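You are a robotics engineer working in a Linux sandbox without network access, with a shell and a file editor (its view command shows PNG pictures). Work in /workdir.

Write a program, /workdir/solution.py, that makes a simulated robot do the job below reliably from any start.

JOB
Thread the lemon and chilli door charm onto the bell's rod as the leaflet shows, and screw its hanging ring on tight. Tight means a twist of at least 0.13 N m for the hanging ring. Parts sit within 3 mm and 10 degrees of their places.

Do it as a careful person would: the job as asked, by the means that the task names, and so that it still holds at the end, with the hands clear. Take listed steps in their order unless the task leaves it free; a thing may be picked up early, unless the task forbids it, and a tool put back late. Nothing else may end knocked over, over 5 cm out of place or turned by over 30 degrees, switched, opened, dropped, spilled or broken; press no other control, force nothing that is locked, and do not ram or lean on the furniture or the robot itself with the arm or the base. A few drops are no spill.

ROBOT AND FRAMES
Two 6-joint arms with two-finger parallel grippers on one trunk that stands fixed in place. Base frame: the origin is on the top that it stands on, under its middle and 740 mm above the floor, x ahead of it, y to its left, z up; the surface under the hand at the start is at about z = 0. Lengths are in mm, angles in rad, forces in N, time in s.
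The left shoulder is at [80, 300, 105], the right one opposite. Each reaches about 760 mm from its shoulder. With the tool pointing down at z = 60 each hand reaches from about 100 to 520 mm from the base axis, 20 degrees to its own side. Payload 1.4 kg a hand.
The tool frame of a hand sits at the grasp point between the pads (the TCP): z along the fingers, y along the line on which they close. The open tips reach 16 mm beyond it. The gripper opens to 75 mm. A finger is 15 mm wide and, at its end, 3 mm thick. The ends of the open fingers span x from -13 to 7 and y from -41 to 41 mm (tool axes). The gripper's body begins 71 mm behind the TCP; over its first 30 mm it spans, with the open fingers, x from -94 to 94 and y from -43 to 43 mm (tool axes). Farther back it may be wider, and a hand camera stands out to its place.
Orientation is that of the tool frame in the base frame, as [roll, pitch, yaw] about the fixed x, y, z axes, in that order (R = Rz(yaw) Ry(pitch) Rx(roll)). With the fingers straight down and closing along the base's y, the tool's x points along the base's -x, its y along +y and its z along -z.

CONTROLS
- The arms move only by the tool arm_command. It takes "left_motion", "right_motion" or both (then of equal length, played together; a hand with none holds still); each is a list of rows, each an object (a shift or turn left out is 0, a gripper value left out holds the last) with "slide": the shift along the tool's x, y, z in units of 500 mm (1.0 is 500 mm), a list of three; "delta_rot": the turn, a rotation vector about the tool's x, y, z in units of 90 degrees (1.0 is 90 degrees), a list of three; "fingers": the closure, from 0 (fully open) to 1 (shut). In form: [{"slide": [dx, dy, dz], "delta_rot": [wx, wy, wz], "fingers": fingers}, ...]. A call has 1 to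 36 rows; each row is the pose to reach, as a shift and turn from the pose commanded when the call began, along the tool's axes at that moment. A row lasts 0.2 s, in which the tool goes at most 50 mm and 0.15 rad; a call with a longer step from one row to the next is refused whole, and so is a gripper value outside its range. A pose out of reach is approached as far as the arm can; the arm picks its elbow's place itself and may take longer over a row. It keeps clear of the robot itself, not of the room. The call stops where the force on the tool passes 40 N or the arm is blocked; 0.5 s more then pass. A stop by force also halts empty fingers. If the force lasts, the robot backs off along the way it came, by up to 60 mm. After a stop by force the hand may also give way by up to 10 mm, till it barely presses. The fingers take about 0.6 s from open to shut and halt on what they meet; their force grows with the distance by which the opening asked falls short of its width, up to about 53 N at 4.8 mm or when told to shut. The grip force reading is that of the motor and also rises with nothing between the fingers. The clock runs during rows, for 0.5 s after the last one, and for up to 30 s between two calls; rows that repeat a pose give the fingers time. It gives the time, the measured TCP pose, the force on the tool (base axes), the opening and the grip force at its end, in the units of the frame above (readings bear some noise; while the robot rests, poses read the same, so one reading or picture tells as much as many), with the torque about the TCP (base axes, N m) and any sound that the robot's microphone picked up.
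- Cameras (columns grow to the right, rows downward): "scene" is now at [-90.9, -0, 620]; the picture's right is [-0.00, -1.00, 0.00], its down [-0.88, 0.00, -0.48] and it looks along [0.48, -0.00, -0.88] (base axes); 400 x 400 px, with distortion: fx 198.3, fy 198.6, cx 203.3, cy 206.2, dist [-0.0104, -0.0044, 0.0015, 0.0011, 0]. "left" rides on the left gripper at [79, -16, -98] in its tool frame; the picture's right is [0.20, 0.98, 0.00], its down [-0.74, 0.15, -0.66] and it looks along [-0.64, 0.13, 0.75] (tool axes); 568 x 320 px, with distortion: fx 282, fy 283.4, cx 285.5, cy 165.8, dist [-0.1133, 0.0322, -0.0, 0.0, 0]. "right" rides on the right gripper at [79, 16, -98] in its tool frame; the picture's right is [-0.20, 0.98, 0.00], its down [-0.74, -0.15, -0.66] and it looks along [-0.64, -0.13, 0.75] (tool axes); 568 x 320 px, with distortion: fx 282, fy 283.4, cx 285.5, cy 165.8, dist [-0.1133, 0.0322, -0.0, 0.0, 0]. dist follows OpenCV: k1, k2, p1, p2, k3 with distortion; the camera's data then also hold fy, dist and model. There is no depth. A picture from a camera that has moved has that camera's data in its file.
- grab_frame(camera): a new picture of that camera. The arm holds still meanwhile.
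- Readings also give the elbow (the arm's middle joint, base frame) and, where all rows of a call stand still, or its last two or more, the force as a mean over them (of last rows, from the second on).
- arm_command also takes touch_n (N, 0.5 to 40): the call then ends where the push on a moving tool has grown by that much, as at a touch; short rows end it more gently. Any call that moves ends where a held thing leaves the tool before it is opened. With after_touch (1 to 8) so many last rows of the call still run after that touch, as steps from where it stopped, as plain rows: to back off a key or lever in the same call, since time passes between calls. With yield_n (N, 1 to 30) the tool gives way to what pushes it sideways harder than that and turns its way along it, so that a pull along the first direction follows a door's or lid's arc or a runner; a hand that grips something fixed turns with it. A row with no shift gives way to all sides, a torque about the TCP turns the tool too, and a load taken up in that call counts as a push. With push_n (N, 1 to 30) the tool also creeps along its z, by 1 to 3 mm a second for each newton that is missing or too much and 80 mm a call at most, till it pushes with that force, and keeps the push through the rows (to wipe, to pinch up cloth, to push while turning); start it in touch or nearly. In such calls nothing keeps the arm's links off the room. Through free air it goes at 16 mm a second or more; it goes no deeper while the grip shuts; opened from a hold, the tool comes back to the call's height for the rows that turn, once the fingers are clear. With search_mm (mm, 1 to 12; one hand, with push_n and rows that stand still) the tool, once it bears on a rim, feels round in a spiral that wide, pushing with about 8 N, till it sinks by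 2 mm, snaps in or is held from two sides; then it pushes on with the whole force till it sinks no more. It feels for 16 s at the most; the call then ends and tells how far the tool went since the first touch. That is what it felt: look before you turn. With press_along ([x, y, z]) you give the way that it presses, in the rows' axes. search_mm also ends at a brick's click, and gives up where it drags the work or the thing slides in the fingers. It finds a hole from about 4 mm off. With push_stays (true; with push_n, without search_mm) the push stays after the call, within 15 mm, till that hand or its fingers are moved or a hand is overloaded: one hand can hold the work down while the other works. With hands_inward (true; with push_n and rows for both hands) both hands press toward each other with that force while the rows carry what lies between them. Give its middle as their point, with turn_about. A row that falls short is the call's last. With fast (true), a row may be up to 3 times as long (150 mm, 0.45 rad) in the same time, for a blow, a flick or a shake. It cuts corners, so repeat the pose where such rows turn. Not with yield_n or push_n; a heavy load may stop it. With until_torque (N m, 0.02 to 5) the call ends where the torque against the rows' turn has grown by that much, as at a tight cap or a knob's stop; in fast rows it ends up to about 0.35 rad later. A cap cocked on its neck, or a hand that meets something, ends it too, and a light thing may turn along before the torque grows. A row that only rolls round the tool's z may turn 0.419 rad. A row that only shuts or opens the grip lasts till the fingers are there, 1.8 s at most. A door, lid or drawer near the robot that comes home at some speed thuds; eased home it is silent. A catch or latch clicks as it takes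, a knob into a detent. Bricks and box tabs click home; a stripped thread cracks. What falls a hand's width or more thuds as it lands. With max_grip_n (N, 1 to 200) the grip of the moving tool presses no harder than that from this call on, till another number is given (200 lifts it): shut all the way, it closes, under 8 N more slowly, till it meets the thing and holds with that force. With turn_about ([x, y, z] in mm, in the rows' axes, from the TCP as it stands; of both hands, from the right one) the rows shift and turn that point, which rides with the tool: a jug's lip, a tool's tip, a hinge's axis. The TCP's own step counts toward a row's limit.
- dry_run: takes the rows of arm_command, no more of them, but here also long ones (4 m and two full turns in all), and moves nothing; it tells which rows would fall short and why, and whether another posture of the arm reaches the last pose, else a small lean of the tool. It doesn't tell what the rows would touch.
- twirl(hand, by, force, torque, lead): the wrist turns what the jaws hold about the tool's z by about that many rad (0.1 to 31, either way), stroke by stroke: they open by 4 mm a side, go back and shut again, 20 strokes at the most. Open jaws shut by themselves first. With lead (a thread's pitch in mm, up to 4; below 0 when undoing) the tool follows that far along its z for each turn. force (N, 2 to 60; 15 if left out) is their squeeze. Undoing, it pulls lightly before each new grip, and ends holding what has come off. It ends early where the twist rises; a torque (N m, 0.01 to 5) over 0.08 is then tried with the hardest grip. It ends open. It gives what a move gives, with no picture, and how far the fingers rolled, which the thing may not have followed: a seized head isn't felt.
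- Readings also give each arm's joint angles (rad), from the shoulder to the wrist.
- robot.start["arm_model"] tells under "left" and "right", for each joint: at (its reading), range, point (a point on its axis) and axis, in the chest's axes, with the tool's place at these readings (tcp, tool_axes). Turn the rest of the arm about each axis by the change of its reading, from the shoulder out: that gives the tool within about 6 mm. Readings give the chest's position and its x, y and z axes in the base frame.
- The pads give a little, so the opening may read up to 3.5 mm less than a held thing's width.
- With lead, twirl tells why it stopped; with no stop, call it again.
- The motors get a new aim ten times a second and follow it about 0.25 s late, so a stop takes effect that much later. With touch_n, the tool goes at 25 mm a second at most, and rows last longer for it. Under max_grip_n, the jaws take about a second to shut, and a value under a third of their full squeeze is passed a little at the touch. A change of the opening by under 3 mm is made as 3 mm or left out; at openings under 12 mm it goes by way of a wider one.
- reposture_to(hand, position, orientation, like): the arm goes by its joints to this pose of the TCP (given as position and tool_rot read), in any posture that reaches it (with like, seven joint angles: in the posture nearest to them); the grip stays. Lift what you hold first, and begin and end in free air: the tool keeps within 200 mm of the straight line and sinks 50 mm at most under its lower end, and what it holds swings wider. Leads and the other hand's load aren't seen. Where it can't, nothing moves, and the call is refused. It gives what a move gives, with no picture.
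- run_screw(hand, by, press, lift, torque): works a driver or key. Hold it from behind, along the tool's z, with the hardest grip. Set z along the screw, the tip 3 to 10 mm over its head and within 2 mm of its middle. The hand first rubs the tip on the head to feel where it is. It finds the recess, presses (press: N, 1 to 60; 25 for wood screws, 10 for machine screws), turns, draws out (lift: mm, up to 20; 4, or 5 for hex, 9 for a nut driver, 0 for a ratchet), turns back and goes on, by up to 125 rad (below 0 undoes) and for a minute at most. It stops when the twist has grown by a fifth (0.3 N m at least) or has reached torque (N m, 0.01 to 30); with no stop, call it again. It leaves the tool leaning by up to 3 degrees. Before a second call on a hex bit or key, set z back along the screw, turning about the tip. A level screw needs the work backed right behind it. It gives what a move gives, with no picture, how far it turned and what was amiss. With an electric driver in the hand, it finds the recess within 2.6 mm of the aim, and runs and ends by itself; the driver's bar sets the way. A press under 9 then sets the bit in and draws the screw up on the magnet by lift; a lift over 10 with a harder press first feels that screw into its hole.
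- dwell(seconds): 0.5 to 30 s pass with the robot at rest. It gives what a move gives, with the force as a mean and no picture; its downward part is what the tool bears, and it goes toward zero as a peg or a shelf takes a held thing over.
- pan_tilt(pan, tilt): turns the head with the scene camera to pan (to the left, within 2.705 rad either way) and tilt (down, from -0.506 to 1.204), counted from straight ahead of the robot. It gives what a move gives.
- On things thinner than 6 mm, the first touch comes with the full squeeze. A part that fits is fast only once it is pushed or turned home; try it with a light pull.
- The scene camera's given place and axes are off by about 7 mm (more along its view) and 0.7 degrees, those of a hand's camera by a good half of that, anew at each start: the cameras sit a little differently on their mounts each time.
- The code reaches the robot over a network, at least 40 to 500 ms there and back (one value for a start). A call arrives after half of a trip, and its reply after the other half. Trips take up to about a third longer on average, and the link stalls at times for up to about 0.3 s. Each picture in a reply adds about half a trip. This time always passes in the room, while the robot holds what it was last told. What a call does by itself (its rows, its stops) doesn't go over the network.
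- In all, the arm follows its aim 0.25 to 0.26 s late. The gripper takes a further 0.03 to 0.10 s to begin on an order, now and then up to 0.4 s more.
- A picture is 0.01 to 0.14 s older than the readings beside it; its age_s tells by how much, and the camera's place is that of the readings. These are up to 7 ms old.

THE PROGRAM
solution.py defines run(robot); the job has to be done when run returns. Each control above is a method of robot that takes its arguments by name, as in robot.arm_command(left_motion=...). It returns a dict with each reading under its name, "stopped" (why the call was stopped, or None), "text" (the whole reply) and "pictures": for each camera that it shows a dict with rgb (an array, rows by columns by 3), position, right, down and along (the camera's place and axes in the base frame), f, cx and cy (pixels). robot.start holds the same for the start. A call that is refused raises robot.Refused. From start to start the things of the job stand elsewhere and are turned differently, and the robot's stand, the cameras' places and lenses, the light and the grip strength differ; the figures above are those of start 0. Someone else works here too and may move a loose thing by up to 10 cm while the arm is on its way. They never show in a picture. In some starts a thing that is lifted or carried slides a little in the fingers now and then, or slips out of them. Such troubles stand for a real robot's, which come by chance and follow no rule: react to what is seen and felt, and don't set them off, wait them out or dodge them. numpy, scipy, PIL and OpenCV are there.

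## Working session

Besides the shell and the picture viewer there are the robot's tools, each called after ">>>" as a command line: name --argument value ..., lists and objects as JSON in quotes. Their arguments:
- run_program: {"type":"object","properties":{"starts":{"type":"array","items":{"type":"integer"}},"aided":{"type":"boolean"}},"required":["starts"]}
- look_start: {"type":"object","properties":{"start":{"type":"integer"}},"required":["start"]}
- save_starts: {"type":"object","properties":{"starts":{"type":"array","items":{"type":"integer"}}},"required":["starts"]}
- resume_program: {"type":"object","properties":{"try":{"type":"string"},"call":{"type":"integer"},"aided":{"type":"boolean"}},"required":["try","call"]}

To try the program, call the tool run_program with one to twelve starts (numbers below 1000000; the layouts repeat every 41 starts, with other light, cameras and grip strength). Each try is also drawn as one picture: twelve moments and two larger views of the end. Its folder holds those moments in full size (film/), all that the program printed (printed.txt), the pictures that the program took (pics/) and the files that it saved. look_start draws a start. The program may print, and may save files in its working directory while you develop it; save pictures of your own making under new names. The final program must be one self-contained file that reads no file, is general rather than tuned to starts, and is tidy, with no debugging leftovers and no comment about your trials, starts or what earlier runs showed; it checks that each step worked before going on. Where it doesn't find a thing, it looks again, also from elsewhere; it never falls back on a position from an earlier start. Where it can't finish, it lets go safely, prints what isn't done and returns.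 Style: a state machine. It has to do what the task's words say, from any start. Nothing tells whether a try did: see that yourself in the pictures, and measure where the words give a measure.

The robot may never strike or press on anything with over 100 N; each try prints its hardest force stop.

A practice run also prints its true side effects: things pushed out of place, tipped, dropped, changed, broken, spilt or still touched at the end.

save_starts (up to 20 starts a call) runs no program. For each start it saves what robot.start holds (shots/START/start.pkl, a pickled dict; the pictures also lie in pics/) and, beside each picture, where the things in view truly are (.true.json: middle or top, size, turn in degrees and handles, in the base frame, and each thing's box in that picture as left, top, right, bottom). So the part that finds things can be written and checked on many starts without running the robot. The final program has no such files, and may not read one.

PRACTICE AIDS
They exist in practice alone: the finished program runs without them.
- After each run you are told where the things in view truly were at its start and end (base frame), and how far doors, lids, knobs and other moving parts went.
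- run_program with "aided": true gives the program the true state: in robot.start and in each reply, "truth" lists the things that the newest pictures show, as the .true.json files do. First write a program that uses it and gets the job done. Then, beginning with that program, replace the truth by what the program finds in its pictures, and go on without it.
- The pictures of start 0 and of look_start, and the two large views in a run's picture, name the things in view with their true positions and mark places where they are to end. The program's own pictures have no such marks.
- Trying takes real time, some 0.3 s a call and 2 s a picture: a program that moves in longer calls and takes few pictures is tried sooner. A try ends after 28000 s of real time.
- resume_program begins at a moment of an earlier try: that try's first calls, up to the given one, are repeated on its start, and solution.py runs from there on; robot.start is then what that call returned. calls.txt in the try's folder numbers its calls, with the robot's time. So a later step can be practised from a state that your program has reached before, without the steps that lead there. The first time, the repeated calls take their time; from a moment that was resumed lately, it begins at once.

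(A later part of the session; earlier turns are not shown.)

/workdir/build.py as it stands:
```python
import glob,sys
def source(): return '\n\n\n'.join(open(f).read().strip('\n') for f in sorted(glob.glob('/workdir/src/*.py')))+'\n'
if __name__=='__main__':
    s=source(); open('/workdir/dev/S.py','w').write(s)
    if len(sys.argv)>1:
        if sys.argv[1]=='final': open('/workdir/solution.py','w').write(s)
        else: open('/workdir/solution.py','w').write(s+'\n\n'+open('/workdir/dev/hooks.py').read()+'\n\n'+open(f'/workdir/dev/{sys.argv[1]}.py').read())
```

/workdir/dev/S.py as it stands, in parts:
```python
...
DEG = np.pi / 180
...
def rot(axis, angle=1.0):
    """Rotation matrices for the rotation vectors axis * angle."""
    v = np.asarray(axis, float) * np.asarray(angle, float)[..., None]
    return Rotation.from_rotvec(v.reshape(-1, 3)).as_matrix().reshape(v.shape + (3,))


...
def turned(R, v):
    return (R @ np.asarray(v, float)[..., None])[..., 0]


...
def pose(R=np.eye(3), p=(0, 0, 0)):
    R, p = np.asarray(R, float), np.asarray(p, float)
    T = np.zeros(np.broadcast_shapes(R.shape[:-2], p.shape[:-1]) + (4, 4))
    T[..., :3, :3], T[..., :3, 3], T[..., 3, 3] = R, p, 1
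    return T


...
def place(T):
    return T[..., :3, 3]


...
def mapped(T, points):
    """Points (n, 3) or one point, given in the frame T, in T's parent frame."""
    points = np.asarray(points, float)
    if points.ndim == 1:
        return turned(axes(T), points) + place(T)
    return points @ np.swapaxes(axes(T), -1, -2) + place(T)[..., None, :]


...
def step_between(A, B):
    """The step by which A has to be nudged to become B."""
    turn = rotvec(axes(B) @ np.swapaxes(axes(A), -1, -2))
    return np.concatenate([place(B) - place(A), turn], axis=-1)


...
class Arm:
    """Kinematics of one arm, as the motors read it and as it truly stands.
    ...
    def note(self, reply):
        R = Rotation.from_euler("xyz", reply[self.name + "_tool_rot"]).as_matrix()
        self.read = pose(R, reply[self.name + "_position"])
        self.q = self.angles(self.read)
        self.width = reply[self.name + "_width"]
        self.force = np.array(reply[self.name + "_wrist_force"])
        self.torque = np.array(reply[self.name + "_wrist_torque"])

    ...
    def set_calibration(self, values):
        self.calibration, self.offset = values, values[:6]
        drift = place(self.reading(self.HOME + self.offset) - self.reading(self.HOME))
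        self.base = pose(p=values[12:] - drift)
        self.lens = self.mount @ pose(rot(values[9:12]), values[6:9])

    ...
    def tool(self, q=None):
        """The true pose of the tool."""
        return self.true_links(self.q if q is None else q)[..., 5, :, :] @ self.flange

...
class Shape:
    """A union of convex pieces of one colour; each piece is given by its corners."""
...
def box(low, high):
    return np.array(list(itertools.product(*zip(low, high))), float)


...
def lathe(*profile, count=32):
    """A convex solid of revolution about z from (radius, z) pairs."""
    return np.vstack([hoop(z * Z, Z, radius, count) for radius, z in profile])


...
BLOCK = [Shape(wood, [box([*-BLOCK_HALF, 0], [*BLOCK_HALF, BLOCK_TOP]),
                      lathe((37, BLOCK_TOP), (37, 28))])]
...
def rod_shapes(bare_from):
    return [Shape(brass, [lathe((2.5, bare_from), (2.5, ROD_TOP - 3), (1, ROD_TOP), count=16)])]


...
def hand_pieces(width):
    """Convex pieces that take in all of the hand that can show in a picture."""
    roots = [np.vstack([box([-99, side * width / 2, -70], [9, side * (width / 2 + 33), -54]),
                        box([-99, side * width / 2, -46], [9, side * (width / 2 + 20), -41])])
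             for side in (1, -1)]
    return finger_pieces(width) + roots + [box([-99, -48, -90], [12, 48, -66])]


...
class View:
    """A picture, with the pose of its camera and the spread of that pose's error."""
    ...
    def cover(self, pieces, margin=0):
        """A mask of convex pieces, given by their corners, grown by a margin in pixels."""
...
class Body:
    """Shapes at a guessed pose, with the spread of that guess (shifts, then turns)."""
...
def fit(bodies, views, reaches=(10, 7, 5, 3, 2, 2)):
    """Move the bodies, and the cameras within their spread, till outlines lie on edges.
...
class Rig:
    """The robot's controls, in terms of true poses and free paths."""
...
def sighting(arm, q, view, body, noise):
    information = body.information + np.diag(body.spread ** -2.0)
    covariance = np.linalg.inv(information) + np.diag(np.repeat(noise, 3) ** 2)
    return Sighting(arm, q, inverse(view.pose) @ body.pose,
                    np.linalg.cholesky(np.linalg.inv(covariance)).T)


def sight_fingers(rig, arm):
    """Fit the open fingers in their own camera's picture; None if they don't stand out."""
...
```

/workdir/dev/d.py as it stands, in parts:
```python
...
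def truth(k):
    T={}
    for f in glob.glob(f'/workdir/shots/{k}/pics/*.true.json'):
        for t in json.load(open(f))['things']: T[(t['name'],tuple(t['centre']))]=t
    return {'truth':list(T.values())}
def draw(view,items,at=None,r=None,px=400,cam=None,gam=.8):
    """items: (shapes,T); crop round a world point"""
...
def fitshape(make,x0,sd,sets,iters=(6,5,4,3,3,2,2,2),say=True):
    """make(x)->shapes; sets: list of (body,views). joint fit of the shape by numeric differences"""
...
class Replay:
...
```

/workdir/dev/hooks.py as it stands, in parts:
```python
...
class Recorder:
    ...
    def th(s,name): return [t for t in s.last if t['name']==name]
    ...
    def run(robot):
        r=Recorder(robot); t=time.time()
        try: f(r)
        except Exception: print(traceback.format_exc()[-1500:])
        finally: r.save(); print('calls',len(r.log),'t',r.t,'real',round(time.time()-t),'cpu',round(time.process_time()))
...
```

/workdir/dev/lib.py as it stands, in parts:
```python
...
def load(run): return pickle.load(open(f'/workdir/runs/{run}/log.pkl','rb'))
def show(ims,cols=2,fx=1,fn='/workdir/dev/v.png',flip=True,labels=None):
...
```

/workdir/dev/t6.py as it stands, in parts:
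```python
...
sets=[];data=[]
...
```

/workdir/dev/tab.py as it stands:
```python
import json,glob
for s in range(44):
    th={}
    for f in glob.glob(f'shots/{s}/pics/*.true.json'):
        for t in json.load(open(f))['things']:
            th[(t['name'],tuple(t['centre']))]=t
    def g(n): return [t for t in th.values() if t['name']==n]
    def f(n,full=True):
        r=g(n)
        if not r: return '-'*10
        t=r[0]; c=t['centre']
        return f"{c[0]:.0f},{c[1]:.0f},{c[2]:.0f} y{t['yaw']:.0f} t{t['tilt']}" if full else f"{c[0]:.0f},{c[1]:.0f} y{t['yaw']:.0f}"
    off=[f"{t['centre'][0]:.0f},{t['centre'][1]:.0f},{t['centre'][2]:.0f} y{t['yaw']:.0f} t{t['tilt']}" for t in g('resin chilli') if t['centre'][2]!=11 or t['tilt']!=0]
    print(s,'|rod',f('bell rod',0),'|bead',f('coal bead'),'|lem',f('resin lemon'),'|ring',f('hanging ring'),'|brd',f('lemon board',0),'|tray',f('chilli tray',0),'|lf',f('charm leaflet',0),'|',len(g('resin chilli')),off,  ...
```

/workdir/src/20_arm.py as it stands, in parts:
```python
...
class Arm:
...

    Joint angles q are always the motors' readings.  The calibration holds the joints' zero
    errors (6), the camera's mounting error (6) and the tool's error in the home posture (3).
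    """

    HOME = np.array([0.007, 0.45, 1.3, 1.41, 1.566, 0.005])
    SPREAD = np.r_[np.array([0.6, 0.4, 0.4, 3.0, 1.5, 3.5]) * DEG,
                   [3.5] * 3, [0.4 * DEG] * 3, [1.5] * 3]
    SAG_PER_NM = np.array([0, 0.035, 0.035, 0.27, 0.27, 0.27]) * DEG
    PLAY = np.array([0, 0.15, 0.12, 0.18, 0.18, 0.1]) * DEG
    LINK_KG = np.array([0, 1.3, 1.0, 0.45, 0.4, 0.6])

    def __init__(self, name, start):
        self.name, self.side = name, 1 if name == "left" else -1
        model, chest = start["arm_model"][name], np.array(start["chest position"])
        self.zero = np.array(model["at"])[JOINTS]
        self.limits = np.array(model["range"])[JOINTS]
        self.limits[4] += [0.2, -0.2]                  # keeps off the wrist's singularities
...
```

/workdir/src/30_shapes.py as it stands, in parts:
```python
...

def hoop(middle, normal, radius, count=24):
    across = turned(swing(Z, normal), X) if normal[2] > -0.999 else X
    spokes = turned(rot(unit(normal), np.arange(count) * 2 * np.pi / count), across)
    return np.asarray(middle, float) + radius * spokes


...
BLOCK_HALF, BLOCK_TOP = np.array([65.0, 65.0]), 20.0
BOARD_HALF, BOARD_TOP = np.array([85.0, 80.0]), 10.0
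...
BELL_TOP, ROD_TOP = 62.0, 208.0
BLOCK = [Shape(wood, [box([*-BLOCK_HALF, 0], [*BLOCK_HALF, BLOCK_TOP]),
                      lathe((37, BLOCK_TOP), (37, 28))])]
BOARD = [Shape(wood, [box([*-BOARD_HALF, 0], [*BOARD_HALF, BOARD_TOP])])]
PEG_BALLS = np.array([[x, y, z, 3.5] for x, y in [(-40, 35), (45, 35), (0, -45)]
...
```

```bash
cd /workdir && cat dev/lib.py | head -60; cat runs/011_start10/printed.txt; ls runs/011_start10; cat dev/t6.py | head -50
```

```text
import numpy as np, pickle, cv2, json, os
from kin import *
np.set_printoptions(precision=2,suppress=True,linewidth=170)
rad=np.radians; deg=np.degrees
def unit(v): v=np.asarray(v,float); return v/np.linalg.norm(v)
def ortho(M):
    U,_,V=np.linalg.svd(M); return U@V
def tool(az,tilt,roll=0): return Rz(rad(az))@Ry(-rad(tilt))@DOWN@Rz(rad(roll))
class Cam:
    def __init__(s,p):
        s.p=np.array(p['position'],float); s.R=ortho(np.array([p['right'],p['down'],p['along']],float).T)
        s.K=np.array([[p['f'],0,p['cx']],[0,p['fy'],p['cy']],[0,0,1.]]); s.D=np.array(p['dist'],float); s.rgb=p.get('rgb')
    def projc(s,X):
        X=np.asarray(X,float); x=X[...,0]/X[...,2]; y=X[...,1]/X[...,2]; r=x*x+y*y; k1,k2,p1,p2,k3=s.D
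        g=1+r*(k1+r*(k2+r*k3))
        return np.stack([s.K[0,0]*(x*g+2*p1*x*y+p2*(r+2*x*x))+s.K[0,2], s.K[1,1]*(y*g+p1*(r+2*y*y)+2*p2*x*y)+s.K[1,2]],-1)
    def proj(s,X): return s.projc((np.asarray(X,float)-s.p)@s.R)
    def rayc(s,uv):
        uv=np.asarray(uv,float); n=cv2.undistortPointsIter(uv.reshape(-1,1,2),s.K,s.D,None,None,(3,30,1e-9)).reshape(uv.shape) if hasattr(cv2,'undistortPointsIter') else cv2.undistortPoints(uv.reshape(-1,1,2),s.K,s.D).reshape(uv.shape)
        return np.concatenate([n,np.ones(uv.shape[:-1]+(1,))],-1)
    def ray(s,uv): return s.rayc(uv)@s.R.T
    def onz(s,uv,z):
        d=s.ray(uv); return s.p+d*((z-s.p[2])/d[...,2:3])
class Bot:
    def __init__(s,robot):
        s.robot=robot; s.r=robot.start; s.log=[]; s.shots=[]
        st=robot.start
        if 'arm_model' not in st: st=pickle.load(open('/workdir/shots/0/start.pkl','rb'))
        s.K={h:Kin(st['arm_model'][h],np.array(st['chest position'])) for h in('left','right')}
    def pose(s,h): return np.array(s.r[h+'_position']),rpy(s.r[h+'_tool_rot'])
    def q(s,h): return np.array(s.r[h+'_joint angles'])[[0,1,3,4,5,6]]
    def cmd(s,**k):
        r=s.robot.arm_command(**k); s.r=r; s.log.append((k,{a:b for a,b in r.items() if a!='pictures'})); return r
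    def move(s,h,p,R,f=None,step=30,say=True,hold=0,**k):
        p=np.array(p,float)
        q,e=s.K[h].ik(p,R,s.q(h))
        if e>1: print('UNREACHABLE',h,p,e); return None
        p0,R0=s.pose(h)
        d=R0.T@(p-p0); w=logR(R0.T@R)
        n=min(36-hold,int(max(np.linalg.norm(d)/step,np.linalg.norm(w)/0.12))+1)
        rows=[dict(slide=list(d*i/n/500),delta_rot=list(w*i/n/(np.pi/2))) for i in list(range(1,n+1))+[n]*hold]
        if f is not None:
            for r in rows: r['fingers']=f
        r=s.cmd(**{h+'_motion':rows},**k)
        if say: s.say(h,p,R)
        return r
    def say(s,h,p=None,R=None):
        r=s.r; pp,RR=s.pose(h)
        print(len(s.log),h,pp,'' if p is None else f'err {pp-p} {deg(logR(RR@R.T))}','F',r[h+'_wrist_force'],'T',r[h+'_wrist_torque'],'w',r[h+'_width'],r[h+'_gripper_force'],r['stopped'] or '',r['t'])
    def rel(s,h,d=(0,0,0),w=(0,0,0),n=1,f=None,hold=0,**k):
        p0,R0=s.pose(h); d=R0.T@np.array(d,float); w=R0.T@np.array(w,float)
        rows=[dict(slide=list(d*i/n/500),delta_rot=list(w*i/n/(np.pi/2))) for i in list(range(1,n+1))+[n]*hold]
        if f is not None:
            for r in rows: r['fingers']=f
        return s.cmd(**{h+'_motion':rows},**k)
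    def grip(s,h,f,**k): return s.cmd(**{h+'_motion':[dict(fingers=f)]},**k)
    def shot(s,c,tag=''):
        g=s.robot.grab_frame(camera=c); p=g['pictures'][c]
        s.shots.append(dict(cam=c,tag=tag,pic=p,r={a:b for a,b in s.r.items() if a not in('pictures','arm_model')},truth=g.get('truth')))
        return Cam(p)
left [ 0.98 -0.36  1.88  1.29  1.6   0.08] pred err [-2.2 -9.7 -2. ] [-0.7  0.7  1.4] res 0.5 land [-0.3  0.3 -0.6]
left [ 0.11  0.15  1.8   1.46  0.88 -2.  ] pred err [ -9.4   5.  -11.9] [ 1.9  0.2 -0.8] res 1.6 land [ 0.3 -0.   1.1]
left [ 1.95 -0.42  2.2   1.38  2.18  1.68] pred err [-2.9  0.5 -1. ] [ 0.1  1.4 -0.1] res 2.3 land [-0.5 -0.4 -0.1]
left [ 0.51 -0.53  2.41  0.88  0.93 -0.99] pred err [-1.  -0.5  1.9] [-0.4  0.2  0.1] res 2.6 land [ 1.5 -0.5  0.2]
left [ 1.75 -0.76  2.41  0.83  2.05  0.61] pred err [ 0.9 -0.1  2. ] [-0.2  0.6  0.1] res 3.1 land [ 0.1 -0.2  0.3]
left [ 0.77  0.22  1.39  1.41  1.42 -1.06] pred err [-2.4 -2.5 -3.8] [-1.3  0.8 -0.7] res 3.7 land [-0.1  0.4 -0.1]
left [ 1.43 -0.1   1.66  1.39  1.82  1.01] pred err [-0.6  0.6 -0.1] [ 0.2  0.8 -0.2] res 4.5 land [-0.9  1.  -0.1]
left [ 0.86 -0.52  1.99  1.46  1.3  -0.94] pred err [ 0.1 -1.2  2.2] [ 0.4 -0.  -0.1] res 4.4 land [ 0.2 -0.7  0.3]
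left [ 0.28 -0.08  1.85  1.21  1.11 -1.26] pred err [-2.1 -1.8 -2.4] [ 0.1  0.  -0.1] res 4.4 land [-0.2  0.8  0.4]
right [ 1.08 -0.34  1.87  1.33  1.61  0.15] pred err [-5.4 -0.7 -9.2] [-1.6  2.   3.3] res 1.0 land [ 0.1  0.1 -0.4]
right [ 0.18  0.18  1.76  1.48  0.81 -1.99] pred err [-5.3 -2.2 -4.7] [-0.5  0.3  0.2] res 1.8 land [ 0.3 -0.3  0.8]
right [ 1.69 -0.47  2.19  1.32  2.17  1.31] pred err [-0.8 -0.   0. ] [-0.4  1.1 -0. ] res 2.6 land [-0.8  0.   0.8]
right [ 0.17 -0.7   2.28  1.2   1.12 -0.84] pred err [ 0.4  0.8 -0.4] [ 0.  -0.1  0.1] res 2.6 land [ 0.7 -0.4  0. ]
right [ 1.29 -0.86  2.6   0.74  1.93  0.37] pred err [-0.9  0.1  2.1] [ 0.1  0.3 -0.4] res 3.1 land [-0.2  0.5  0.3]
right [ 0.78  0.17  1.44  1.48  1.46 -0.89] pred err [-1.7  1.8 -2.2] [0.7 0.5 0.3] res 3.6 land [0.9 0.3 0.4]
right [ 1.01 -0.54  1.97  1.39  1.31 -0.64] pred err [0.7 2.4 0.7] [ 0.2  0.2 -0.1] res 3.6 land [-0.5 -0.4 -0.2]
right [ 0.35 -0.06  1.97  1.05  0.95 -1.27] pred err [-0.  -0.2 -0.5] [ 0.2 -0.2 -0.2] res 3.5 land [-0.5 -0.1 -0.4]
right [ 1.93 -0.82  2.31  1.12  2.08  0.62] pred err [ 2.2 -0.4  0.3] [ 0.1  0.7 -0.4] res 3.5 land [0.3 0.7 0. ]
[2.8 2.2 4.3 2.4 5.5 5.1 2.8 3.9 3.6 4.6 1.5 2.1 4.1 1.  3.7 4.1 3.  1.8 5.1 3.5]
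[235.04  -9.91   0.  ] -90.06576039183882
[ 0.    0.09 -0.38  1.5  -0.57 -2.51] [-4.02  0.23 -0.82] [-0.92  0.17  0.41] [0.35 0.64 2.02]
[ 0.61  0.08 -0.34 -1.75  1.3   3.21] [-1.32 -2.2  -2.5 ] [-0.12 -0.6  -0.22] [-0.35 -0.64  1.78]
calls 47 t 133.8 real 128 cpu 8
calls.txt
film
film.png
log.pkl
pics
printed.txt
solution.py
from d import *
sets=[];data=[]
for run in('011_start10','011_start4'):
    st,sh=shots(run); rig=Rig(Replay(run)); t=th(truth(int(run.split('t')[-1])),'threading block')[0]; B=pose(rot(Z,t['yaw']*DEG),[*t['centre'][:2],0])
    c3=pickle.load(open('cal3.pkl','rb'))[31:].reshape(6,15)
    for i,a in enumerate(rig.arms):
        c=c3[i+(4 if '10' in run else 2)]; v=np.r_[c[:6]*DEG,c[6:9],c[9:12]*DEG,0,0,0]; a.set_calibration(v)
    for cam,p,r,i,_ in sh:
        if cam=='scene': continue
        a=rig.arms[cam=='right']; a.note(r)
        if abs(place(a.read)[1])>400: continue
        v=View(p,a.tool()@a.lens,rig.gains[cam],(1e-3,1e-5)); v.hidden=v.cover([mapped(a.tool(),x) for x in hand_pieces(a.width)],3)
        b=Body(BLOCK+rod_shapes(75),B,(15,.1)); fit([b],[v],(12,10,8,5,3,2,2)); sets.append((b,[v]))
show([draw(v,[(b.shapes,b.pose)]) for b,(v,) in sets[:9]],3)
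print([round(b.support,2) for b,_ in sets])
def mk(x):
    return [Shape(wood,[np.vstack([box([-x[0],-x[1],0],[x[0],x[1],x[2]-x[5]]),box([-x[0]+x[5],-x[1]+x[5],0],[x[0]-x[5],x[1]-x[5],x[2]])]),lathe((37,20),(37,28))]),Shape(brass,[lathe((2.5,75),(2.5,x[3]-3),(1,x[3]),count=16)+[x[6],x[7],0]])]
x=fitshape(mk,[65,65,20,208,0,.3,0,0],[.01,1,1,2,1,1,2,2],sets,(4,4,3,3,2,2))
```

View /workdir/dev/leafref.png

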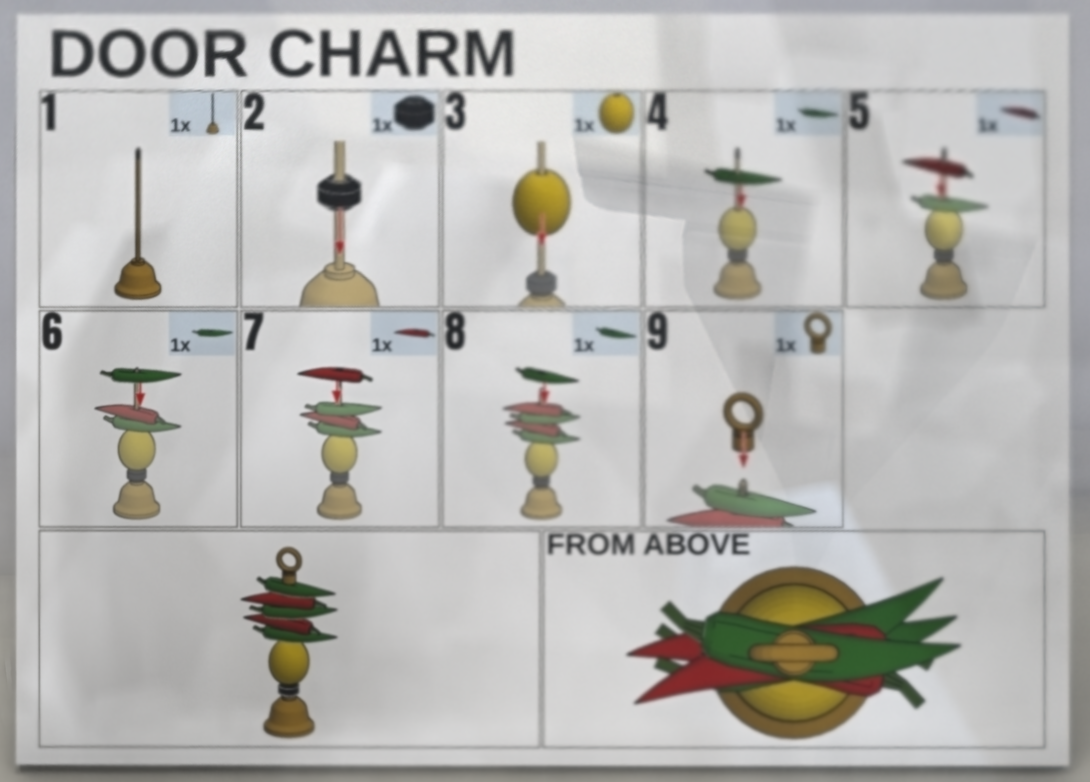

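```bash
cd /workdir/dev && cat > t7.py <<'EOF'
from d import *
data=[]
for run in('011_start10','011_start4'):
    L=load(run); st=L['start']; rig=Rig(Replay(run)); t=th(truth(int(run.split('t')[-1])),'threading block')[0]; B=pose(rot(Z,t['yaw']*DEG),[*t['centre'][:2],0]); rig.room.block=B
    print(t, th(truth(int(run.split('t')[-1])),'brass bell'))
    c3=pickle.load(open('cal3.pkl','rb'))[31:].reshape(6,15)
    for i,a in enumerate(rig.arms):
        c=c3[i+(4 if '10' in run else 2)]; v=np.r_[c[:6]*DEG,c[6:9],c[9:12]*DEG,0,0,0]; a.set_calibration(v)
    r=st; prev={a.name:a.q.copy() for a in rig.arms}; dq={a.name:np.zeros(6) for a in rig.arms}
    for n,k,x in L['log']:
        if n=='grab_frame':
            cam=k['camera']; p=x['pictures'][cam]
            if cam=='scene': continue
            a=rig.arms[cam=='right']; a.note(r)
            if abs(place(a.read)[1])>400:
                rig.look=lambda arm: View(p,a.tool()@a.lens,rig.gains[cam])
                s=sight_fingers(rig,a); data.append((run,cam,None,s.seen,s.weight,None)); continue
            v=View(p,a.tool()@a.lens,rig.gains[cam],(1e-3,1e-5)); v.hidden=v.cover([mapped(a.tool(),x) for x in hand_pieces(a.width)],3)
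            b=Body(BLOCK+rod_shapes(75),B,(15,.1)); fit([b],[v],(12,10,8,5,3,2,2))
            s=sighting(a,a.q,v,b,(0.5,.12*DEG)); data.append((run,cam,a.q.copy(),s.seen,s.weight,dq[cam].copy()))
        elif 'left_position' in x:
            r=x
            for a in rig.arms:
                a.note(r)
                if np.abs(a.q-prev[a.name]).max()>.01: dq[a.name]=a.q-prev[a.name]; prev[a.name]=a.q.copy()
pickle.dump(data,open('sight.pkl','wb'))
EOF
python t7.py; cat > t8.py <<'EOF'
from d import *
data=pickle.load(open('sight.pkl','rb'))
runs=('011_start10','011_start4'); rigs={r:Rig(Replay(r)) for r in runs}
B={}
for r in runs:
    t=th(truth(int(r.split('t')[-1])),'threading block')[0]; B[r]=pose(rot(Z,t['yaw']*DEG),[*t['centre'][:2],0])
S0,P0=Arm.SAG_PER_NM.copy(),Arm.PLAY.copy()
def model(x,free,say=False):
    g=x[60:]*free
    Arm.SAG_PER_NM=S0+g[:6]*DEG*.1; Arm.PLAY=P0+g[6:12]*DEG*.1; back=g[12:18]*DEG*.1; scale=1+g[18]*.01
    out=[];E=[];i=0
    for r in runs:
        for a in rigs[r].arms:
            a.set_calibration(x[i:i+15]*a.SPREAD); i+=15
            own=[d for d in data if d[0]==r and d[1]==a.name and d[2] is not None]
            q=np.array([d[2] for d in own]); seen=np.array([d[3] for d in own]).copy(); seen[:,:3,3]*=scale; dq=np.sign([d[5] for d in own])
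            e=step_between(B[r],a.tool(q+back*dq)@a.lens@seen); E.append(e)
            out+=list(turned(np.array([d[4] for d in own]),e))
            out+=[d[4]@step_between(np.eye(4),a.lens@d[3]) for d in data if d[0]==r and d[1]==a.name and d[2] is None]
    if say:
        E=np.vstack(E); print(' rms',np.sqrt((E**2).mean(0))/np.r_[1,1,1,DEG,DEG,DEG],'norm',np.sqrt((np.array(out)**2).sum(1).mean()).round(2))
        print(' sag',Arm.SAG_PER_NM/DEG,'play',Arm.PLAY/DEG,'back',back/DEG,'scale',round(scale,4))
        print((x[:60].reshape(4,15)*Arm.SPREAD)/np.r_[[DEG]*6,1,1,1,DEG,DEG,DEG,1,1,1])
    return np.r_[np.ravel(out),x[:60],x[60:]/3]
for name,idx in(('none',[]),('scale',[18]),('sag',range(12)),('back',range(12,18)),('all',range(19))):
    free=np.zeros(19); free[list(idx)]=1
    s=least_squares(model,np.zeros(79),args=(free,),method='lm',ftol=1e-4); print(name,round(s.cost)); model(s.x,free,True)
EOF
python t8.py
```

```text
{'name': 'threading block', 'centre': [236.0, -10.0, 14.0], 'size': [130.0, 130.0, 28.0], 'yaw': -90.0, 'tilt': 0, 'foot_top_z': [0.0, 28.0]} []
{'name': 'threading block', 'centre': [286.0, 40.0, 14.0], 'size': [130.0, 130.0, 28.0], 'yaw': -90.0, 'tilt': 0, 'foot_top_z': [0.0, 28.0]} []
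none 303
 rms [1.05 0.96 1.29 0.34 0.49 0.2 ] norm 3.7
 sag [0.   0.04 0.04 0.27 0.27 0.27] play [0.   0.15 0.12 0.18 0.18 0.1 ] back [0. 0. 0. 0. 0. 0.] scale 1.0
[[-0.06  0.16 -0.42  1.5  -0.58 -2.48 -3.98  0.18 -0.74 -0.94  0.16  0.43  0.94  0.97  1.86]
 [ 0.68  0.1  -0.34 -1.77  1.31  3.14 -1.25 -2.32 -2.52 -0.14 -0.64 -0.18  0.8  -0.77  1.73]
 [ 0.8  -0.38 -0.7   2.42  2.11 -1.78  2.3   0.76 -1.4  -0.58 -0.06 -0.02  0.89  1.    3.16]
 [-0.3  -0.26  0.28  0.36 -0.32  5.43 -2.94 -3.8  -8.74 -0.74 -0.25 -0.36  0.09 -1.14  2.24]]
scale 224
 rms [0.85 0.81 1.19 0.33 0.48 0.2 ] norm 3.18
 sag [0.   0.04 0.04 0.27 0.27 0.27] play [0.   0.15 0.12 0.18 0.18 0.1 ] back [0. 0. 0. 0. 0. 0.] scale 0.9877
[[-0.19 -0.1  -0.29  1.68 -0.54 -2.72 -4.32  0.35  0.55 -0.95  0.22  0.33  0.34 -0.92  1.04]
 [ 0.64 -0.11 -0.07 -1.76  1.37  3.08 -0.84 -2.34 -1.2  -0.18 -0.65 -0.14  0.83  1.18  0.88]
 [ 0.68 -0.51 -0.35  2.27  2.09 -2.06  2.13  0.94  0.2  -0.61  0.04 -0.16  0.87  0.08  1.98]
 [-0.33 -0.27  0.1   0.67 -0.31  5.28 -2.65 -3.81 -7.07 -0.78 -0.33 -0.23  0.26  0.38  1.05]]
sag 240
 rms [0.94 0.86 1.09 0.38 0.46 0.19] norm 3.23
 sag [ 0.   -0.02 -0.01  0.42 -0.39  0.27] play [0.   0.03 0.04 0.22 0.45 0.12] back [0. 0. 0. 0. 0. 0.] scale 1.0
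[[-0.08  0.57 -0.26  1.49 -0.55 -2.51 -3.93 -0.1  -0.24 -1.01  0.13  0.4   0.06  1.65 -0.59]
 [ 0.73  0.61 -0.37 -1.73  1.39  3.25 -1.41 -2.81 -1.69 -0.25 -0.55 -0.12  0.17 -1.8  -0.86]
 [ 0.75  0.17 -0.47  2.16  2.11 -1.87  2.24  0.28 -0.67 -0.69 -0.03 -0.02 -0.15  2.29  0.36]
 [-0.27  0.43  0.28  0.33 -0.29  5.47 -2.82 -4.2  -7.97 -0.81 -0.26 -0.38 -0.6  -2.29 -0.9 ]]
back 252
 rms [0.96 0.83 1.17 0.36 0.44 0.21] norm 3.33
 sag [0.   0.04 0.04 0.27 0.27 0.27] play [0.   0.15 0.12 0.18 0.18 0.1 ] back [ 0.05 -0.13  0.03 -0.02  0.   -0.08] scale 1.0
[[-0.15  0.14 -0.51  1.5  -0.51 -2.55 -3.78  0.32 -0.31 -0.92  0.08  0.36  0.43  2.14  2.24]
 [ 0.75  0.16 -0.41 -1.8   1.4   3.28 -1.33 -2.4  -2.22 -0.16 -0.58 -0.15  1.01 -1.26  1.84]
 [ 0.8  -0.22 -0.64  2.19  2.15 -1.78  2.31  0.53 -0.87 -0.62 -0.02 -0.04  0.6   1.76  2.92]
 [-0.21 -0.03  0.24  0.18 -0.26  5.44 -2.79 -3.87 -8.05 -0.73 -0.35 -0.36  0.06 -1.98  2.06]]
all 188
 rms [0.83 0.74 1.08 0.34 0.43 0.21] norm 2.89
 sag [ 0.    0.03 -0.01  0.16 -0.32  0.27] play [ 0.   -0.    0.17  0.22  0.2   0.1 ] back [-0.01 -0.1  -0.01 -0.02 -0.05 -0.1 ] scale 0.9891
[[-0.2   0.02 -0.14  1.6  -0.51 -2.7  -4.17  0.53  0.48 -0.89  0.17  0.32 -0.28 -0.06 -0.21]
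 [ 0.72  0.11 -0.16 -1.73  1.44  3.22 -1.03 -2.28 -1.11 -0.12 -0.59 -0.11  0.6   0.3  -0.55]
 [ 0.7  -0.25 -0.05  1.9   2.1  -2.    2.01  0.95  0.19 -0.54  0.1  -0.1   0.29  0.98  0.38]
 [-0.25 -0.04  0.28  0.5  -0.28  5.33 -2.61 -3.7  -7.07 -0.69 -0.37 -0.26 -0.27 -0.16 -0.59]]
```

```bash
cd /workdir/dev && python - <<'EOF'
import re
s=open('t6.py').read()
s=s[:s.index('show(')]
s+='''
def mk(x):
    return [Shape(wood,[np.vstack([box([-x[0],-x[1],x[4]],[x[0],x[1],x[2]-x[5]]),box([-x[0]+x[5],-x[1]+x[5],0],[x[0]-x[5],x[1]-x[5],x[2]])]),lathe((37,20),(37,28))]),Shape(brass,[lathe((2.5,75),(2.5,x[3]-3),(1,x[3]),count=16)+[x[6],x[7],0]])]
for b,(v,) in sets: b.guess=b.pose
x=fitshape(mk,[65,65,20,208,0.5,1,0,0],[1,1,.01,.01,1,1,2,2],sets,(4,4,3,3,2,2))
b,(v,)=sets[0]
show([draw(v,[],mapped(b.pose,c),22,300) for b,(v,) in (sets[0],sets[10],sets[20]) for c in ([65,-65,10],[-65,-65,10],[65,65,10],[0,0,205])],4)
'''
open('t6.py','w').write(s)
EOF
python t6.py; grep -n "def show" -A14 lib.py
```

```text
x [ 65.2   65.03  20.   208.     0.33   0.6    0.08  -0.  ] 
sd [0.2  0.2  0.01 0.01 0.2  0.22 0.13 0.12] medres 0.16 support 0.88
63:def show(ims,cols=2,fx=1,fn='/workdir/dev/v.png',flip=True,labels=None):
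64-    o=[]
65-    for i,im in enumerate(ims):
66-        im=im[::-1,::-1] if flip else im
67-        im=cv2.resize(np.ascontiguousarray(im[:,:,::-1]),None,fx=fx,fy=fx,interpolation=cv2.INTER_CUBIC)
68-        cv2.putText(im,str(labels[i] if labels else i),(4,14),0,0.5,(0,0,255),1); o.append(im)
69-    H=max(i.shape[0] for i in o);W=max(i.shape[1] for i in o)
70-    o=[np.pad(i,((0,H-i.shape[0]),(0,W-i.shape[1]),(0,0))) for i in o]
71-    while len(o)%cols: o.append(o[0]*0)
72-    cv2.imwrite(fn,np.vstack([np.hstack(o[i:i+cols]) for i in range(0,len(o),cols)]))
73-def th(r,name): return [t for t in (r.get('truth') or []) if t['name']==name]
74-def ths(r,name): return ' '.join(f"{t['centre']} y{t['yaw']} t{t['tilt']}" for t in th(r,name))
```

View /workdir/dev/v.png

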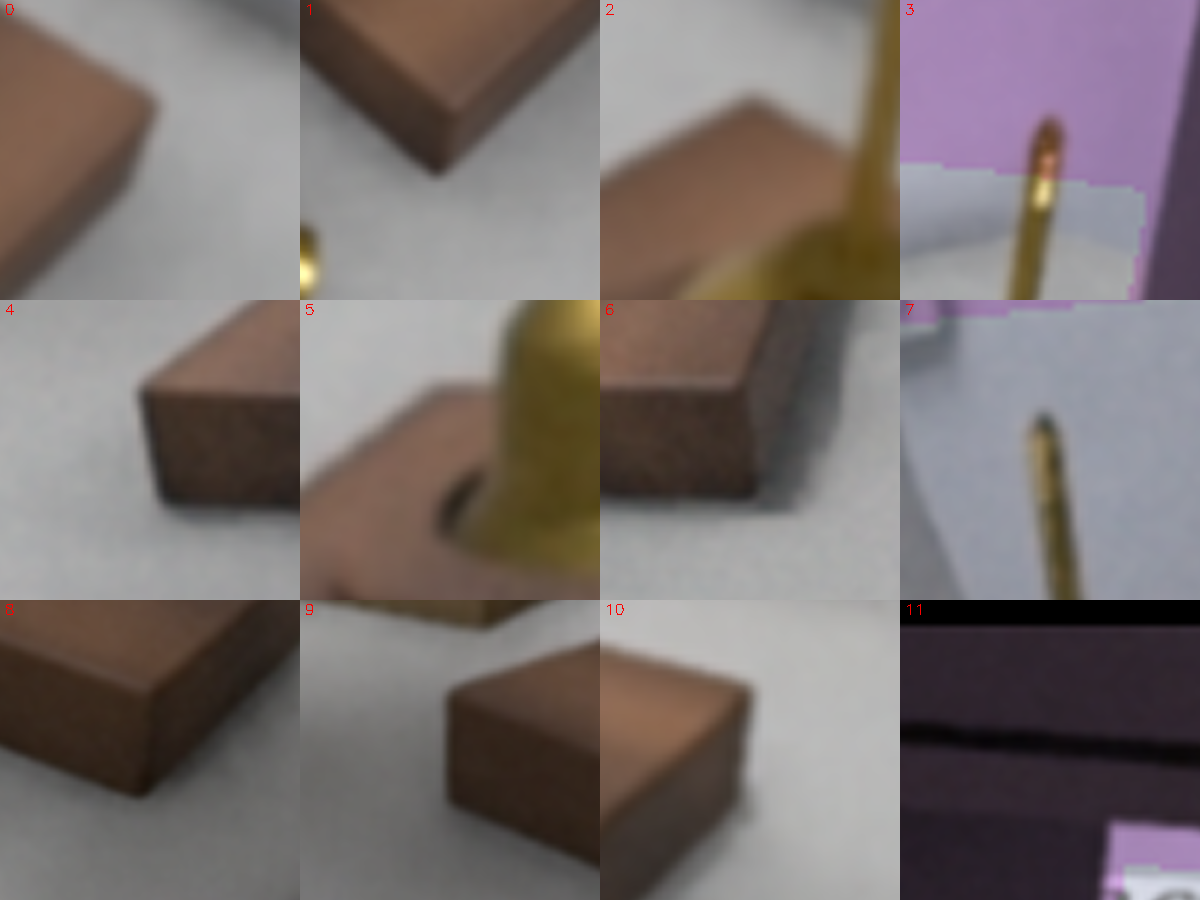

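```bash
cd /workdir && python - <<'EOF'
s=open('src/30_shapes.py').read()
s=s.replace('''BLOCK = [Shape(wood, [box([*-BLOCK_HALF, 0], [*BLOCK_HALF, BLOCK_TOP]),
                      lathe((37, BLOCK_TOP), (37, 28))])]
BOARD = [Shape(wood, [box([*-BOARD_HALF, 0], [*BOARD_HALF, BOARD_TOP])])]''','''BLOCK = [Shape(wood, [slab(BLOCK_HALF, BLOCK_TOP), lathe((37, BLOCK_TOP), (37, 28))])]
BOARD = [Shape(wood, [slab(BOARD_HALF, BOARD_TOP)])]''')
s=s.replace('''def hoop(middle''','''def slab(half, top, bevel=0.7):
    return np.vstack([box([*-half, bevel], [*half, top - bevel]),
                      box([*(bevel - half), 0], [*(half - bevel), top])])


def hoop(middle''')
open('src/30_shapes.py','w').write(s)
EOF
python build.py; cd dev; python t7.py >/dev/null; python - <<'EOF'
s=open('t8.py').read()
s=s.replace("seen[:,:3,3]*=scale;","seen[:,2,3]*=scale+.01*g[18+i//15];")
s=s.replace("np.zeros(19)","np.zeros(23)").replace("np.zeros(79)","np.zeros(83)").replace("round(scale,4))","round(scale,4),g[19:])")
s=s.replace("(('none',[]),('scale',[18]),('sag',range(12)),('back',range(12,18)),('all',range(19)))","(('none',[]),('scale',[19,20,21,22]),('all',list(range(18))+[19,20,21,22]))")
open('t8.py','w').write(s)
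EOF
python t8.py
```

```text
none 234
 rms [0.95 0.94 1.17 0.32 0.43 0.17] norm 3.23
 sag [0.   0.04 0.04 0.27 0.27 0.27] play [0.   0.15 0.12 0.18 0.18 0.1 ] back [0. 0. 0. 0. 0. 0.] scale 1.0 [0. 0. 0. 0.]
[[-0.03  0.23 -0.4   1.5  -0.58 -2.55 -4.23  0.69 -0.05 -0.85  0.22  0.39  1.17  0.36  1.5 ]
 [ 0.64  0.11 -0.29 -1.79  1.31  3.1  -1.   -1.87 -1.93 -0.03 -0.66 -0.19  0.9  -0.45  1.56]
 [ 0.8  -0.38 -0.59  2.36  2.1  -1.83  2.08  1.25 -0.77 -0.46 -0.01 -0.04  1.15  0.61  3.07]
 [-0.33 -0.18  0.27  0.36 -0.33  5.34 -2.86 -3.31 -8.09 -0.61 -0.28 -0.3   0.35 -0.86  2.11]]
scale 216
 rms [0.95 0.85 1.12 0.34 0.41 0.17] norm 3.1
 sag [0.   0.04 0.04 0.27 0.27 0.27] play [0.   0.15 0.12 0.18 0.18 0.1 ] back [0. 0. 0. 0. 0. 0.] scale 1.0 [-0.68 -0.46 -0.69 -0.46]
[[-0.09  0.13 -0.34  1.58 -0.57 -2.7  -4.46  0.78  0.99 -0.9   0.28  0.31  1.01 -0.38  1.2 ]
 [ 0.62  0.09 -0.17 -1.86  1.32  3.04 -0.87 -1.9  -1.22 -0.07 -0.68 -0.15  1.03 -0.04  1.35]
 [ 0.73 -0.42 -0.5   2.35  2.1  -2.    1.97  1.34  0.41 -0.51  0.04 -0.14  1.12  0.3   2.7 ]
 [-0.35 -0.18  0.22  0.47 -0.33  5.26 -2.76 -3.33 -7.28 -0.66 -0.31 -0.23  0.42 -0.47  1.85]]
all 170
 rms [0.85 0.75 1.01 0.33 0.37 0.18] norm 2.73
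 sag [ 0.    0.02 -0.    0.13 -0.19  0.27] play [0.   0.01 0.08 0.22 0.16 0.09] back [ 0.01 -0.09  0.01 -0.02 -0.03 -0.04] scale 1.0 [-0.61 -0.28 -0.54 -0.32]
[[-0.1   0.35 -0.15  1.48 -0.52 -2.68 -4.32  0.96  1.01 -0.8   0.23  0.3   0.15  0.52 -0.55]
 [ 0.75  0.44 -0.17 -1.9   1.42  3.23 -1.04 -1.91 -1.2   0.01 -0.63 -0.14  0.69 -0.92 -0.64]
 [ 0.79 -0.02 -0.16  1.95  2.11 -1.93  1.85  1.22  0.47 -0.46  0.11 -0.07  0.46  1.36  0.53]
 [-0.25  0.24  0.42  0.26 -0.29  5.34 -2.67 -3.25 -7.24 -0.55 -0.37 -0.29 -0.21 -1.2  -0.46]]
```

```bash
cd /workdir && sed -i 's/SAG_PER_NM = np.array(\[0, 0.035, 0.035, 0.27, 0.27, 0.27\]) \* DEG/SAG_PER_NM = np.array([0, 0.025, 0.015, 0.2, 0.1, 0.2]) * DEG/; s/PLAY = np.array(\[0, 0.15, 0.12, 0.18, 0.18, 0.1\]) \* DEG/PLAY = np.array([0, 0.05, 0.1, 0.2, 0.17, 0.1]) * DEG/' src/20_arm.py && python build.py && cd dev && python t8.py | head -7; python - <<'EOF'
from d import *
for k in (10,4):
    for t in truth(k)['truth']: print(t)
EOF
python tab.py | head -50
```

```text
none 211
 rms [0.92 0.93 1.11 0.31 0.42 0.17] norm 3.08
 sag [0.   0.03 0.01 0.2  0.1  0.2 ] play [0.   0.05 0.1  0.2  0.17 0.1 ] back [0. 0. 0. 0. 0. 0.] scale 1.0 [0. 0. 0. 0.]
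[[-0.01  0.36 -0.25  1.46 -0.57 -2.53 -4.23  0.74 -0.08 -0.8   0.22  0.4   0.85  0.42  0.35]
 [ 0.7   0.3  -0.26 -1.8   1.35  3.16 -1.04 -1.89 -1.79  0.01 -0.66 -0.18  0.7  -0.7   0.39]
 [ 0.81 -0.2  -0.42  2.22  2.09 -1.83  2.    1.23 -0.71 -0.44  0.02 -0.01  0.83  0.96  1.88]
 [-0.31 -0.01  0.4   0.32 -0.33  5.36 -2.83 -3.26 -8.13 -0.57 -0.29 -0.32  0.04 -0.92  0.8 ]]
{'name': 'coal bead', 'centre': [229.0, 249.0, 18.0], 'size': [23.0, 23.0, 16.0], 'yaw': 174.0, 'tilt': 0, 'foot_top_z': [10.0, 26.0]}
{'name': 'resin lemon', 'centre': [228.0, 185.0, 35.0], 'size': [45.0, 45.0, 50.0], 'yaw': -57.0, 'tilt': 0, 'foot_top_z': [10.0, 60.0]}
{'name': 'resin chilli', 'centre': [192.0, -208.0, 11.0], 'size': [99.0, 21.0, 14.0], 'yaw': -84.0, 'tilt': 0, 'foot_top_z': [4.0, 18.0]}
{'name': 'resin chilli', 'centre': [321.0, -209.0, 11.0], 'size': [99.0, 21.0, 14.0], 'yaw': -95.0, 'tilt': 0, 'foot_top_z': [4.0, 18.0]}
{'name': 'resin chilli', 'centre': [231.0, -211.0, 11.0], 'size': [99.0, 21.0, 14.0], 'yaw': 86.0, 'tilt': 0, 'foot_top_z': [4.0, 18.0]}
{'name': 'resin chilli', 'centre': [278.0, -209.0, 11.0], 'size': [99.0, 21.0, 14.0], 'yaw': -86.0, 'tilt': 0, 'foot_top_z': [4.0, 18.0]}
{'name': 'resin chilli', 'centre': [360.0, -211.0, 11.0], 'size': [99.0, 21.0, 14.0], 'yaw': 94.0, 'tilt': 0, 'foot_top_z': [4.0, 18.0]}
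{'name': 'hanging ring', 'centre': [190.0, 96.0, 11.0], 'size': [31.0, 15.0, 43.0], 'yaw': 129.0, 'tilt': 80, 'foot_top_z': [-6.0, 27.0]}
{'name': 'chilli tray', 'centre': [276.0, -210.0, 6.0], 'size': [170.0, 240.0, 12.0], 'yaw': -90.0, 'tilt': 0, 'foot_top_z': [0.0, 12.0]}
{'name': 'lemon board', 'centre': [246.0, 190.0, 12.0], 'size': [170.0, 160.0, 24.0], 'yaw': -90.0, 'tilt': 0, 'foot_top_z': [0.0, 24.0]}
{'name': 'charm leaflet', 'centre': [547.0, 90.0, 133.0], 'size': [420.0, 193.0, 265.0], 'yaw': -93.0, 'tilt': 0, 'foot_top_z': [0.0, 265.0], 'box': [-10, 73, 290, 343]}
{'name': 'bell rod', 'centre': [236.0, -10.0, 114.0], 'size': [56.0, 56.0, 188.0], 'yaw': -90.0, 'tilt': 0, 'foot_top_z': [20.0, 208.0]}
{'name': 'threading block', 'centre': [236.0, -10.0, 14.0], 'size': [130.0, 130.0, 28.0], 'yaw': -90.0, 'tilt': 0, 'foot_top_z': [0.0, 28.0]}
{'name': 'coal bead', 'centre': [374.0, 258.0, 18.0], 'size': [23.0, 23.0, 16.0], 'yaw': -134.0, 'tilt': 0, 'foot_top_z': [10.0, 26.0], 'box': [209, 12, 246, 51]}
{'name': 'resin lemon', 'centre': [244.0, 307.0, 35.0], 'size': [45.0, 45.0, 50.0], 'yaw': 73.0, 'tilt': 0, 'foot_top_z': [10.0, 60.0]}
{'name': 'resin chilli', 'centre': [242.0, -158.0, 11.0], 'size': [99.0, 21.0, 14.0], 'yaw': -84.0, 'tilt': 0, 'foot_top_z': [4.0, 18.0]}
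{'name': 'resin chilli', 'centre': [371.0, -159.0, 11.0], 'size': [99.0, 21.0, 14.0], 'yaw': -95.0, 'tilt': 0, 'foot_top_z': [4.0, 18.0]}
{'name': 'resin chilli', 'centre': [281.0, -161.0, 11.0], 'size': [99.0, 21.0, 14.0], 'yaw': 86.0, 'tilt': 0, 'foot_top_z': [4.0, 18.0]}
{'name': 'resin chilli', 'centre': [328.0, -159.0, 11.0], 'size': [99.0, 21.0, 14.0], 'yaw': -86.0, 'tilt': 0, 'foot_top_z': [4.0, 18.0]}
{'name': 'resin chilli', 'centre': [410.0, -161.0, 11.0], 'size': [99.0, 21.0, 14.0], 'yaw': 94.0, 'tilt': 0, 'foot_top_z': [4.0, 18.0]}
{'name': 'hanging ring', 'centre': [241.0, 229.0, 9.0], 'size': [31.0, 15.0, 43.0], 'yaw': -169.0, 'tilt': 86, 'foot_top_z': [-7.0, 24.0]}
{'name': 'lemon board', 'centre': [322.0, 263.0, 12.0], 'size': [170.0, 160.0, 24.0], 'yaw': -73.0, 'tilt': 0, 'foot_top_z': [0.0, 24.0], 'box': [117, -9, 382, 87]}
{'name': 'chilli tray', 'centre': [326.0, -160.0, 6.0], 'size': [170.0, 240.0, 12.0], 'yaw': -90.0, 'tilt': 0, 'foot_top_z': [0.0, 12.0]}
{'name': 'charm leaflet', 'centre': [564.0, 99.0, 133.0], 'size': [420.0, 193.0, 265.0], 'yaw': -90.0, 'tilt': 0, 'foot_top_z': [0.0, 265.0], 'box': [-10, 105, 281, 343]}
{'name': 'bell rod', 'centre': [286.0, 40.0, 114.0], 'size': [56.0, 56.0, 188.0], 'yaw': -90.0, 'tilt': 0, 'foot_top_z': [20.0, 208.0]}
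{'name': 'threading block', 'centre': [286.0, 40.0, 14.0], 'size': [130.0, 130.0, 28.0], 'yaw': -90.0, 'tilt': 0, 'foot_top_z': [0.0, 28.0]}
0 |rod ---------- |bead ---------- |lem ---------- |ring ---------- |brd ---------- |tray ---------- |lf ---------- | 0 [] 
1 |rod ---------- |bead ---------- |lem ---------- |ring ---------- |brd ---------- |tray ---------- |lf ---------- | 0 [] 
2 |rod ---------- |bead ---------- |lem ---------- |ring ---------- |brd ---------- |tray ---------- |lf ---------- | 0 [] 
3 |rod ---------- |bead ---------- |lem ---------- |ring ---------- |brd ---------- |tray ---------- |lf ---------- | 0 [] 
4 |rod ---------- |bead ---------- |lem ---------- |ring ---------- |brd ---------- |tray ---------- |lf ---------- | 0 [] 
5 |rod ---------- |bead ---------- |lem ---------- |ring ---------- |brd ---------- |tray ---------- |lf ---------- | 0 [] 
6 |rod ---------- |bead ---------- |lem ---------- |ring ---------- |brd ---------- |tray ---------- |lf ---------- | 0 [] 
7 |rod ---------- |bead ---------- |lem ---------- |ring ---------- |brd ---------- |tray ---------- |lf ---------- | 0 [] 
8 |rod ---------- |bead ---------- |lem ---------- |ring ---------- |brd ---------- |tray ---------- |lf ---------- | 0 [] 
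9 |rod ---------- |bead ---------- |lem ---------- |ring ---------- |brd ---------- |tray ---------- |lf ---------- | 0 [] 
10 |rod ---------- |bead ---------- |lem ---------- |ring ---------- |brd ---------- |tray ---------- |lf ---------- | 0 [] 
11 |rod ---------- |bead ---------- |lem ---------- |ring ---------- |brd ---------- |tray ---------- |lf ---------- | 0 [] 
12 |rod ---------- |bead ---------- |lem ---------- |ring ---------- |brd ---------- |tray ---------- |lf ---------- | 0 [] 
13 |rod ---------- |bead ---------- |lem ---------- |ring ---------- |brd ---------- |tray ---------- |lf ---------- | 0 [] 
14 |rod ---------- |bead ---------- |lem ---------- |ring ---------- |brd ---------- |tray ---------- |lf ---------- | 0 [] 
15 |rod ---------- |bead ---------- |lem ---------- |ring ---------- |brd ---------- |tray ---------- |lf ---------- | 0 [] 
16 |rod ---------- |bead ---------- |lem ---------- |ring ---------- |brd ---------- |tray ---------- |lf ---------- | 0 [] 
17 |rod ---------- |bead ---------- |lem ---------- |ring ---------- |brd ---------- |tray ---------- |lf ---------- | 0 [] 
18 |rod ---------- |bead ---------- |lem ---------- |ring ---------- |brd ---------- |tray ---------- |lf ---------- | 0 [] 
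19 |rod ---------- |bead ---------- |lem ---------- |ring ---------- |brd ---------- |tray ---------- |lf ---------- | 0 [] 
20 |rod ---------- |bead ---------- |lem ---------- |ring ---------- |brd ---------- |tray ---------- |lf ---------- | 0 [] 
21 |rod ---------- |bead ---------- |lem ---------- |ring ---------- |brd ---------- |tray ---------- |lf ---------- | 0 [] 
22 |rod ---------- |bead ---------- |lem ---------- |ring ---------- |brd ---------- |tray ---------- |lf ---------- | 0 [] 
23 |rod ---------- |bead ---------- |lem ---------- |ring ---------- |brd ---------- |tray ---------- |lf ---------- | 0 [] 
24 |rod ---------- |bead ---------- |lem ---------- |ring ---------- |brd ---------- |tray ---------- |lf ---------- | 0 [] 
25 |rod ---------- |bead ---------- |lem ---------- |ring ---------- |brd ---------- |tray ---------- |lf ---------- | 0 [] 
26 |rod ---------- |bead ---------- |lem ---------- |ring ---------- |brd ---------- |tray ---------- |lf ---------- | 0 [] 
27 |rod ---------- |bead ---------- |lem ---------- |ring ---------- |brd ---------- |tray ---------- |lf ---------- | 0 [] 
28 |rod ---------- |bead ---------- |lem ---------- |ring ---------- |brd ---------- |tray ---------- |lf ---------- | 0 [] 
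29 |rod ---------- |bead ---------- |lem ---------- |ring ---------- |brd ---------- |tray ---------- |lf ---------- | 0 [] 
30 |rod ---------- |bead ---------- |lem ---------- |ring ---------- |brd ---------- |tray ---------- |lf ---------- | 0 [] 
31 |rod ---------- |bead ---------- |lem ---------- |ring ---------- |brd ---------- |tray ---------- |lf ---------- | 0 [] 
32 |rod ---------- |bead ---------- |lem ---------- |ring ---------- |brd ---------- |tray ---------- |lf ---------- | 0 [] 
33 |rod ---------- |bead ---------- |lem ---------- |ring ---------- |brd ---------- |tray ---------- |lf ---------- | 0 [] 
34 |rod ---------- |bead ---------- |lem ---------- |ring ---------- |brd ---------- |tray ---------- |lf ---------- | 0 [] 
35 |rod ---------- |bead ---------- |lem ---------- |ring ---------- |brd ---------- |tray ---------- |lf ---------- | 0 [] 
36 |rod ---------- |bead ---------- |lem ---------- |ring ---------- |brd ---------- |tray ---------- |lf ---------- | 0 [] 
37 |rod ---------- |bead ---------- |lem ---------- |ring ---------- |brd ---------- |tray ---------- |lf ---------- | 0 [] 
38 |rod ---------- |bead ---------- |lem ---------- |ring ---------- |brd ---------- |tray ---------- |lf ---------- | 0 [] 
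39 |rod ---------- |bead ---------- |lem ---------- |ring ---------- |brd ---------- |tray ---------- |lf ---------- | 0 [] 
40 |rod ---------- |bead ---------- |lem ---------- |ring ---------- |brd ---------- |tray ---------- |lf ---------- | 0 [] 
41 |rod ---------- |bead ---------- |lem ---------- |ring ---------- |brd ---------- |tray ---------- |lf ---------- | 0 [] 
42 |rod ---------- |bead ---------- |lem ---------- |ring ---------- |brd ---------- |tray ---------- |lf ---------- | 0 [] 
43 |rod ---------- |bead ---------- |lem ---------- |ring ---------- |brd ---------- |tray ---------- |lf ---------- | 0 [] 
```

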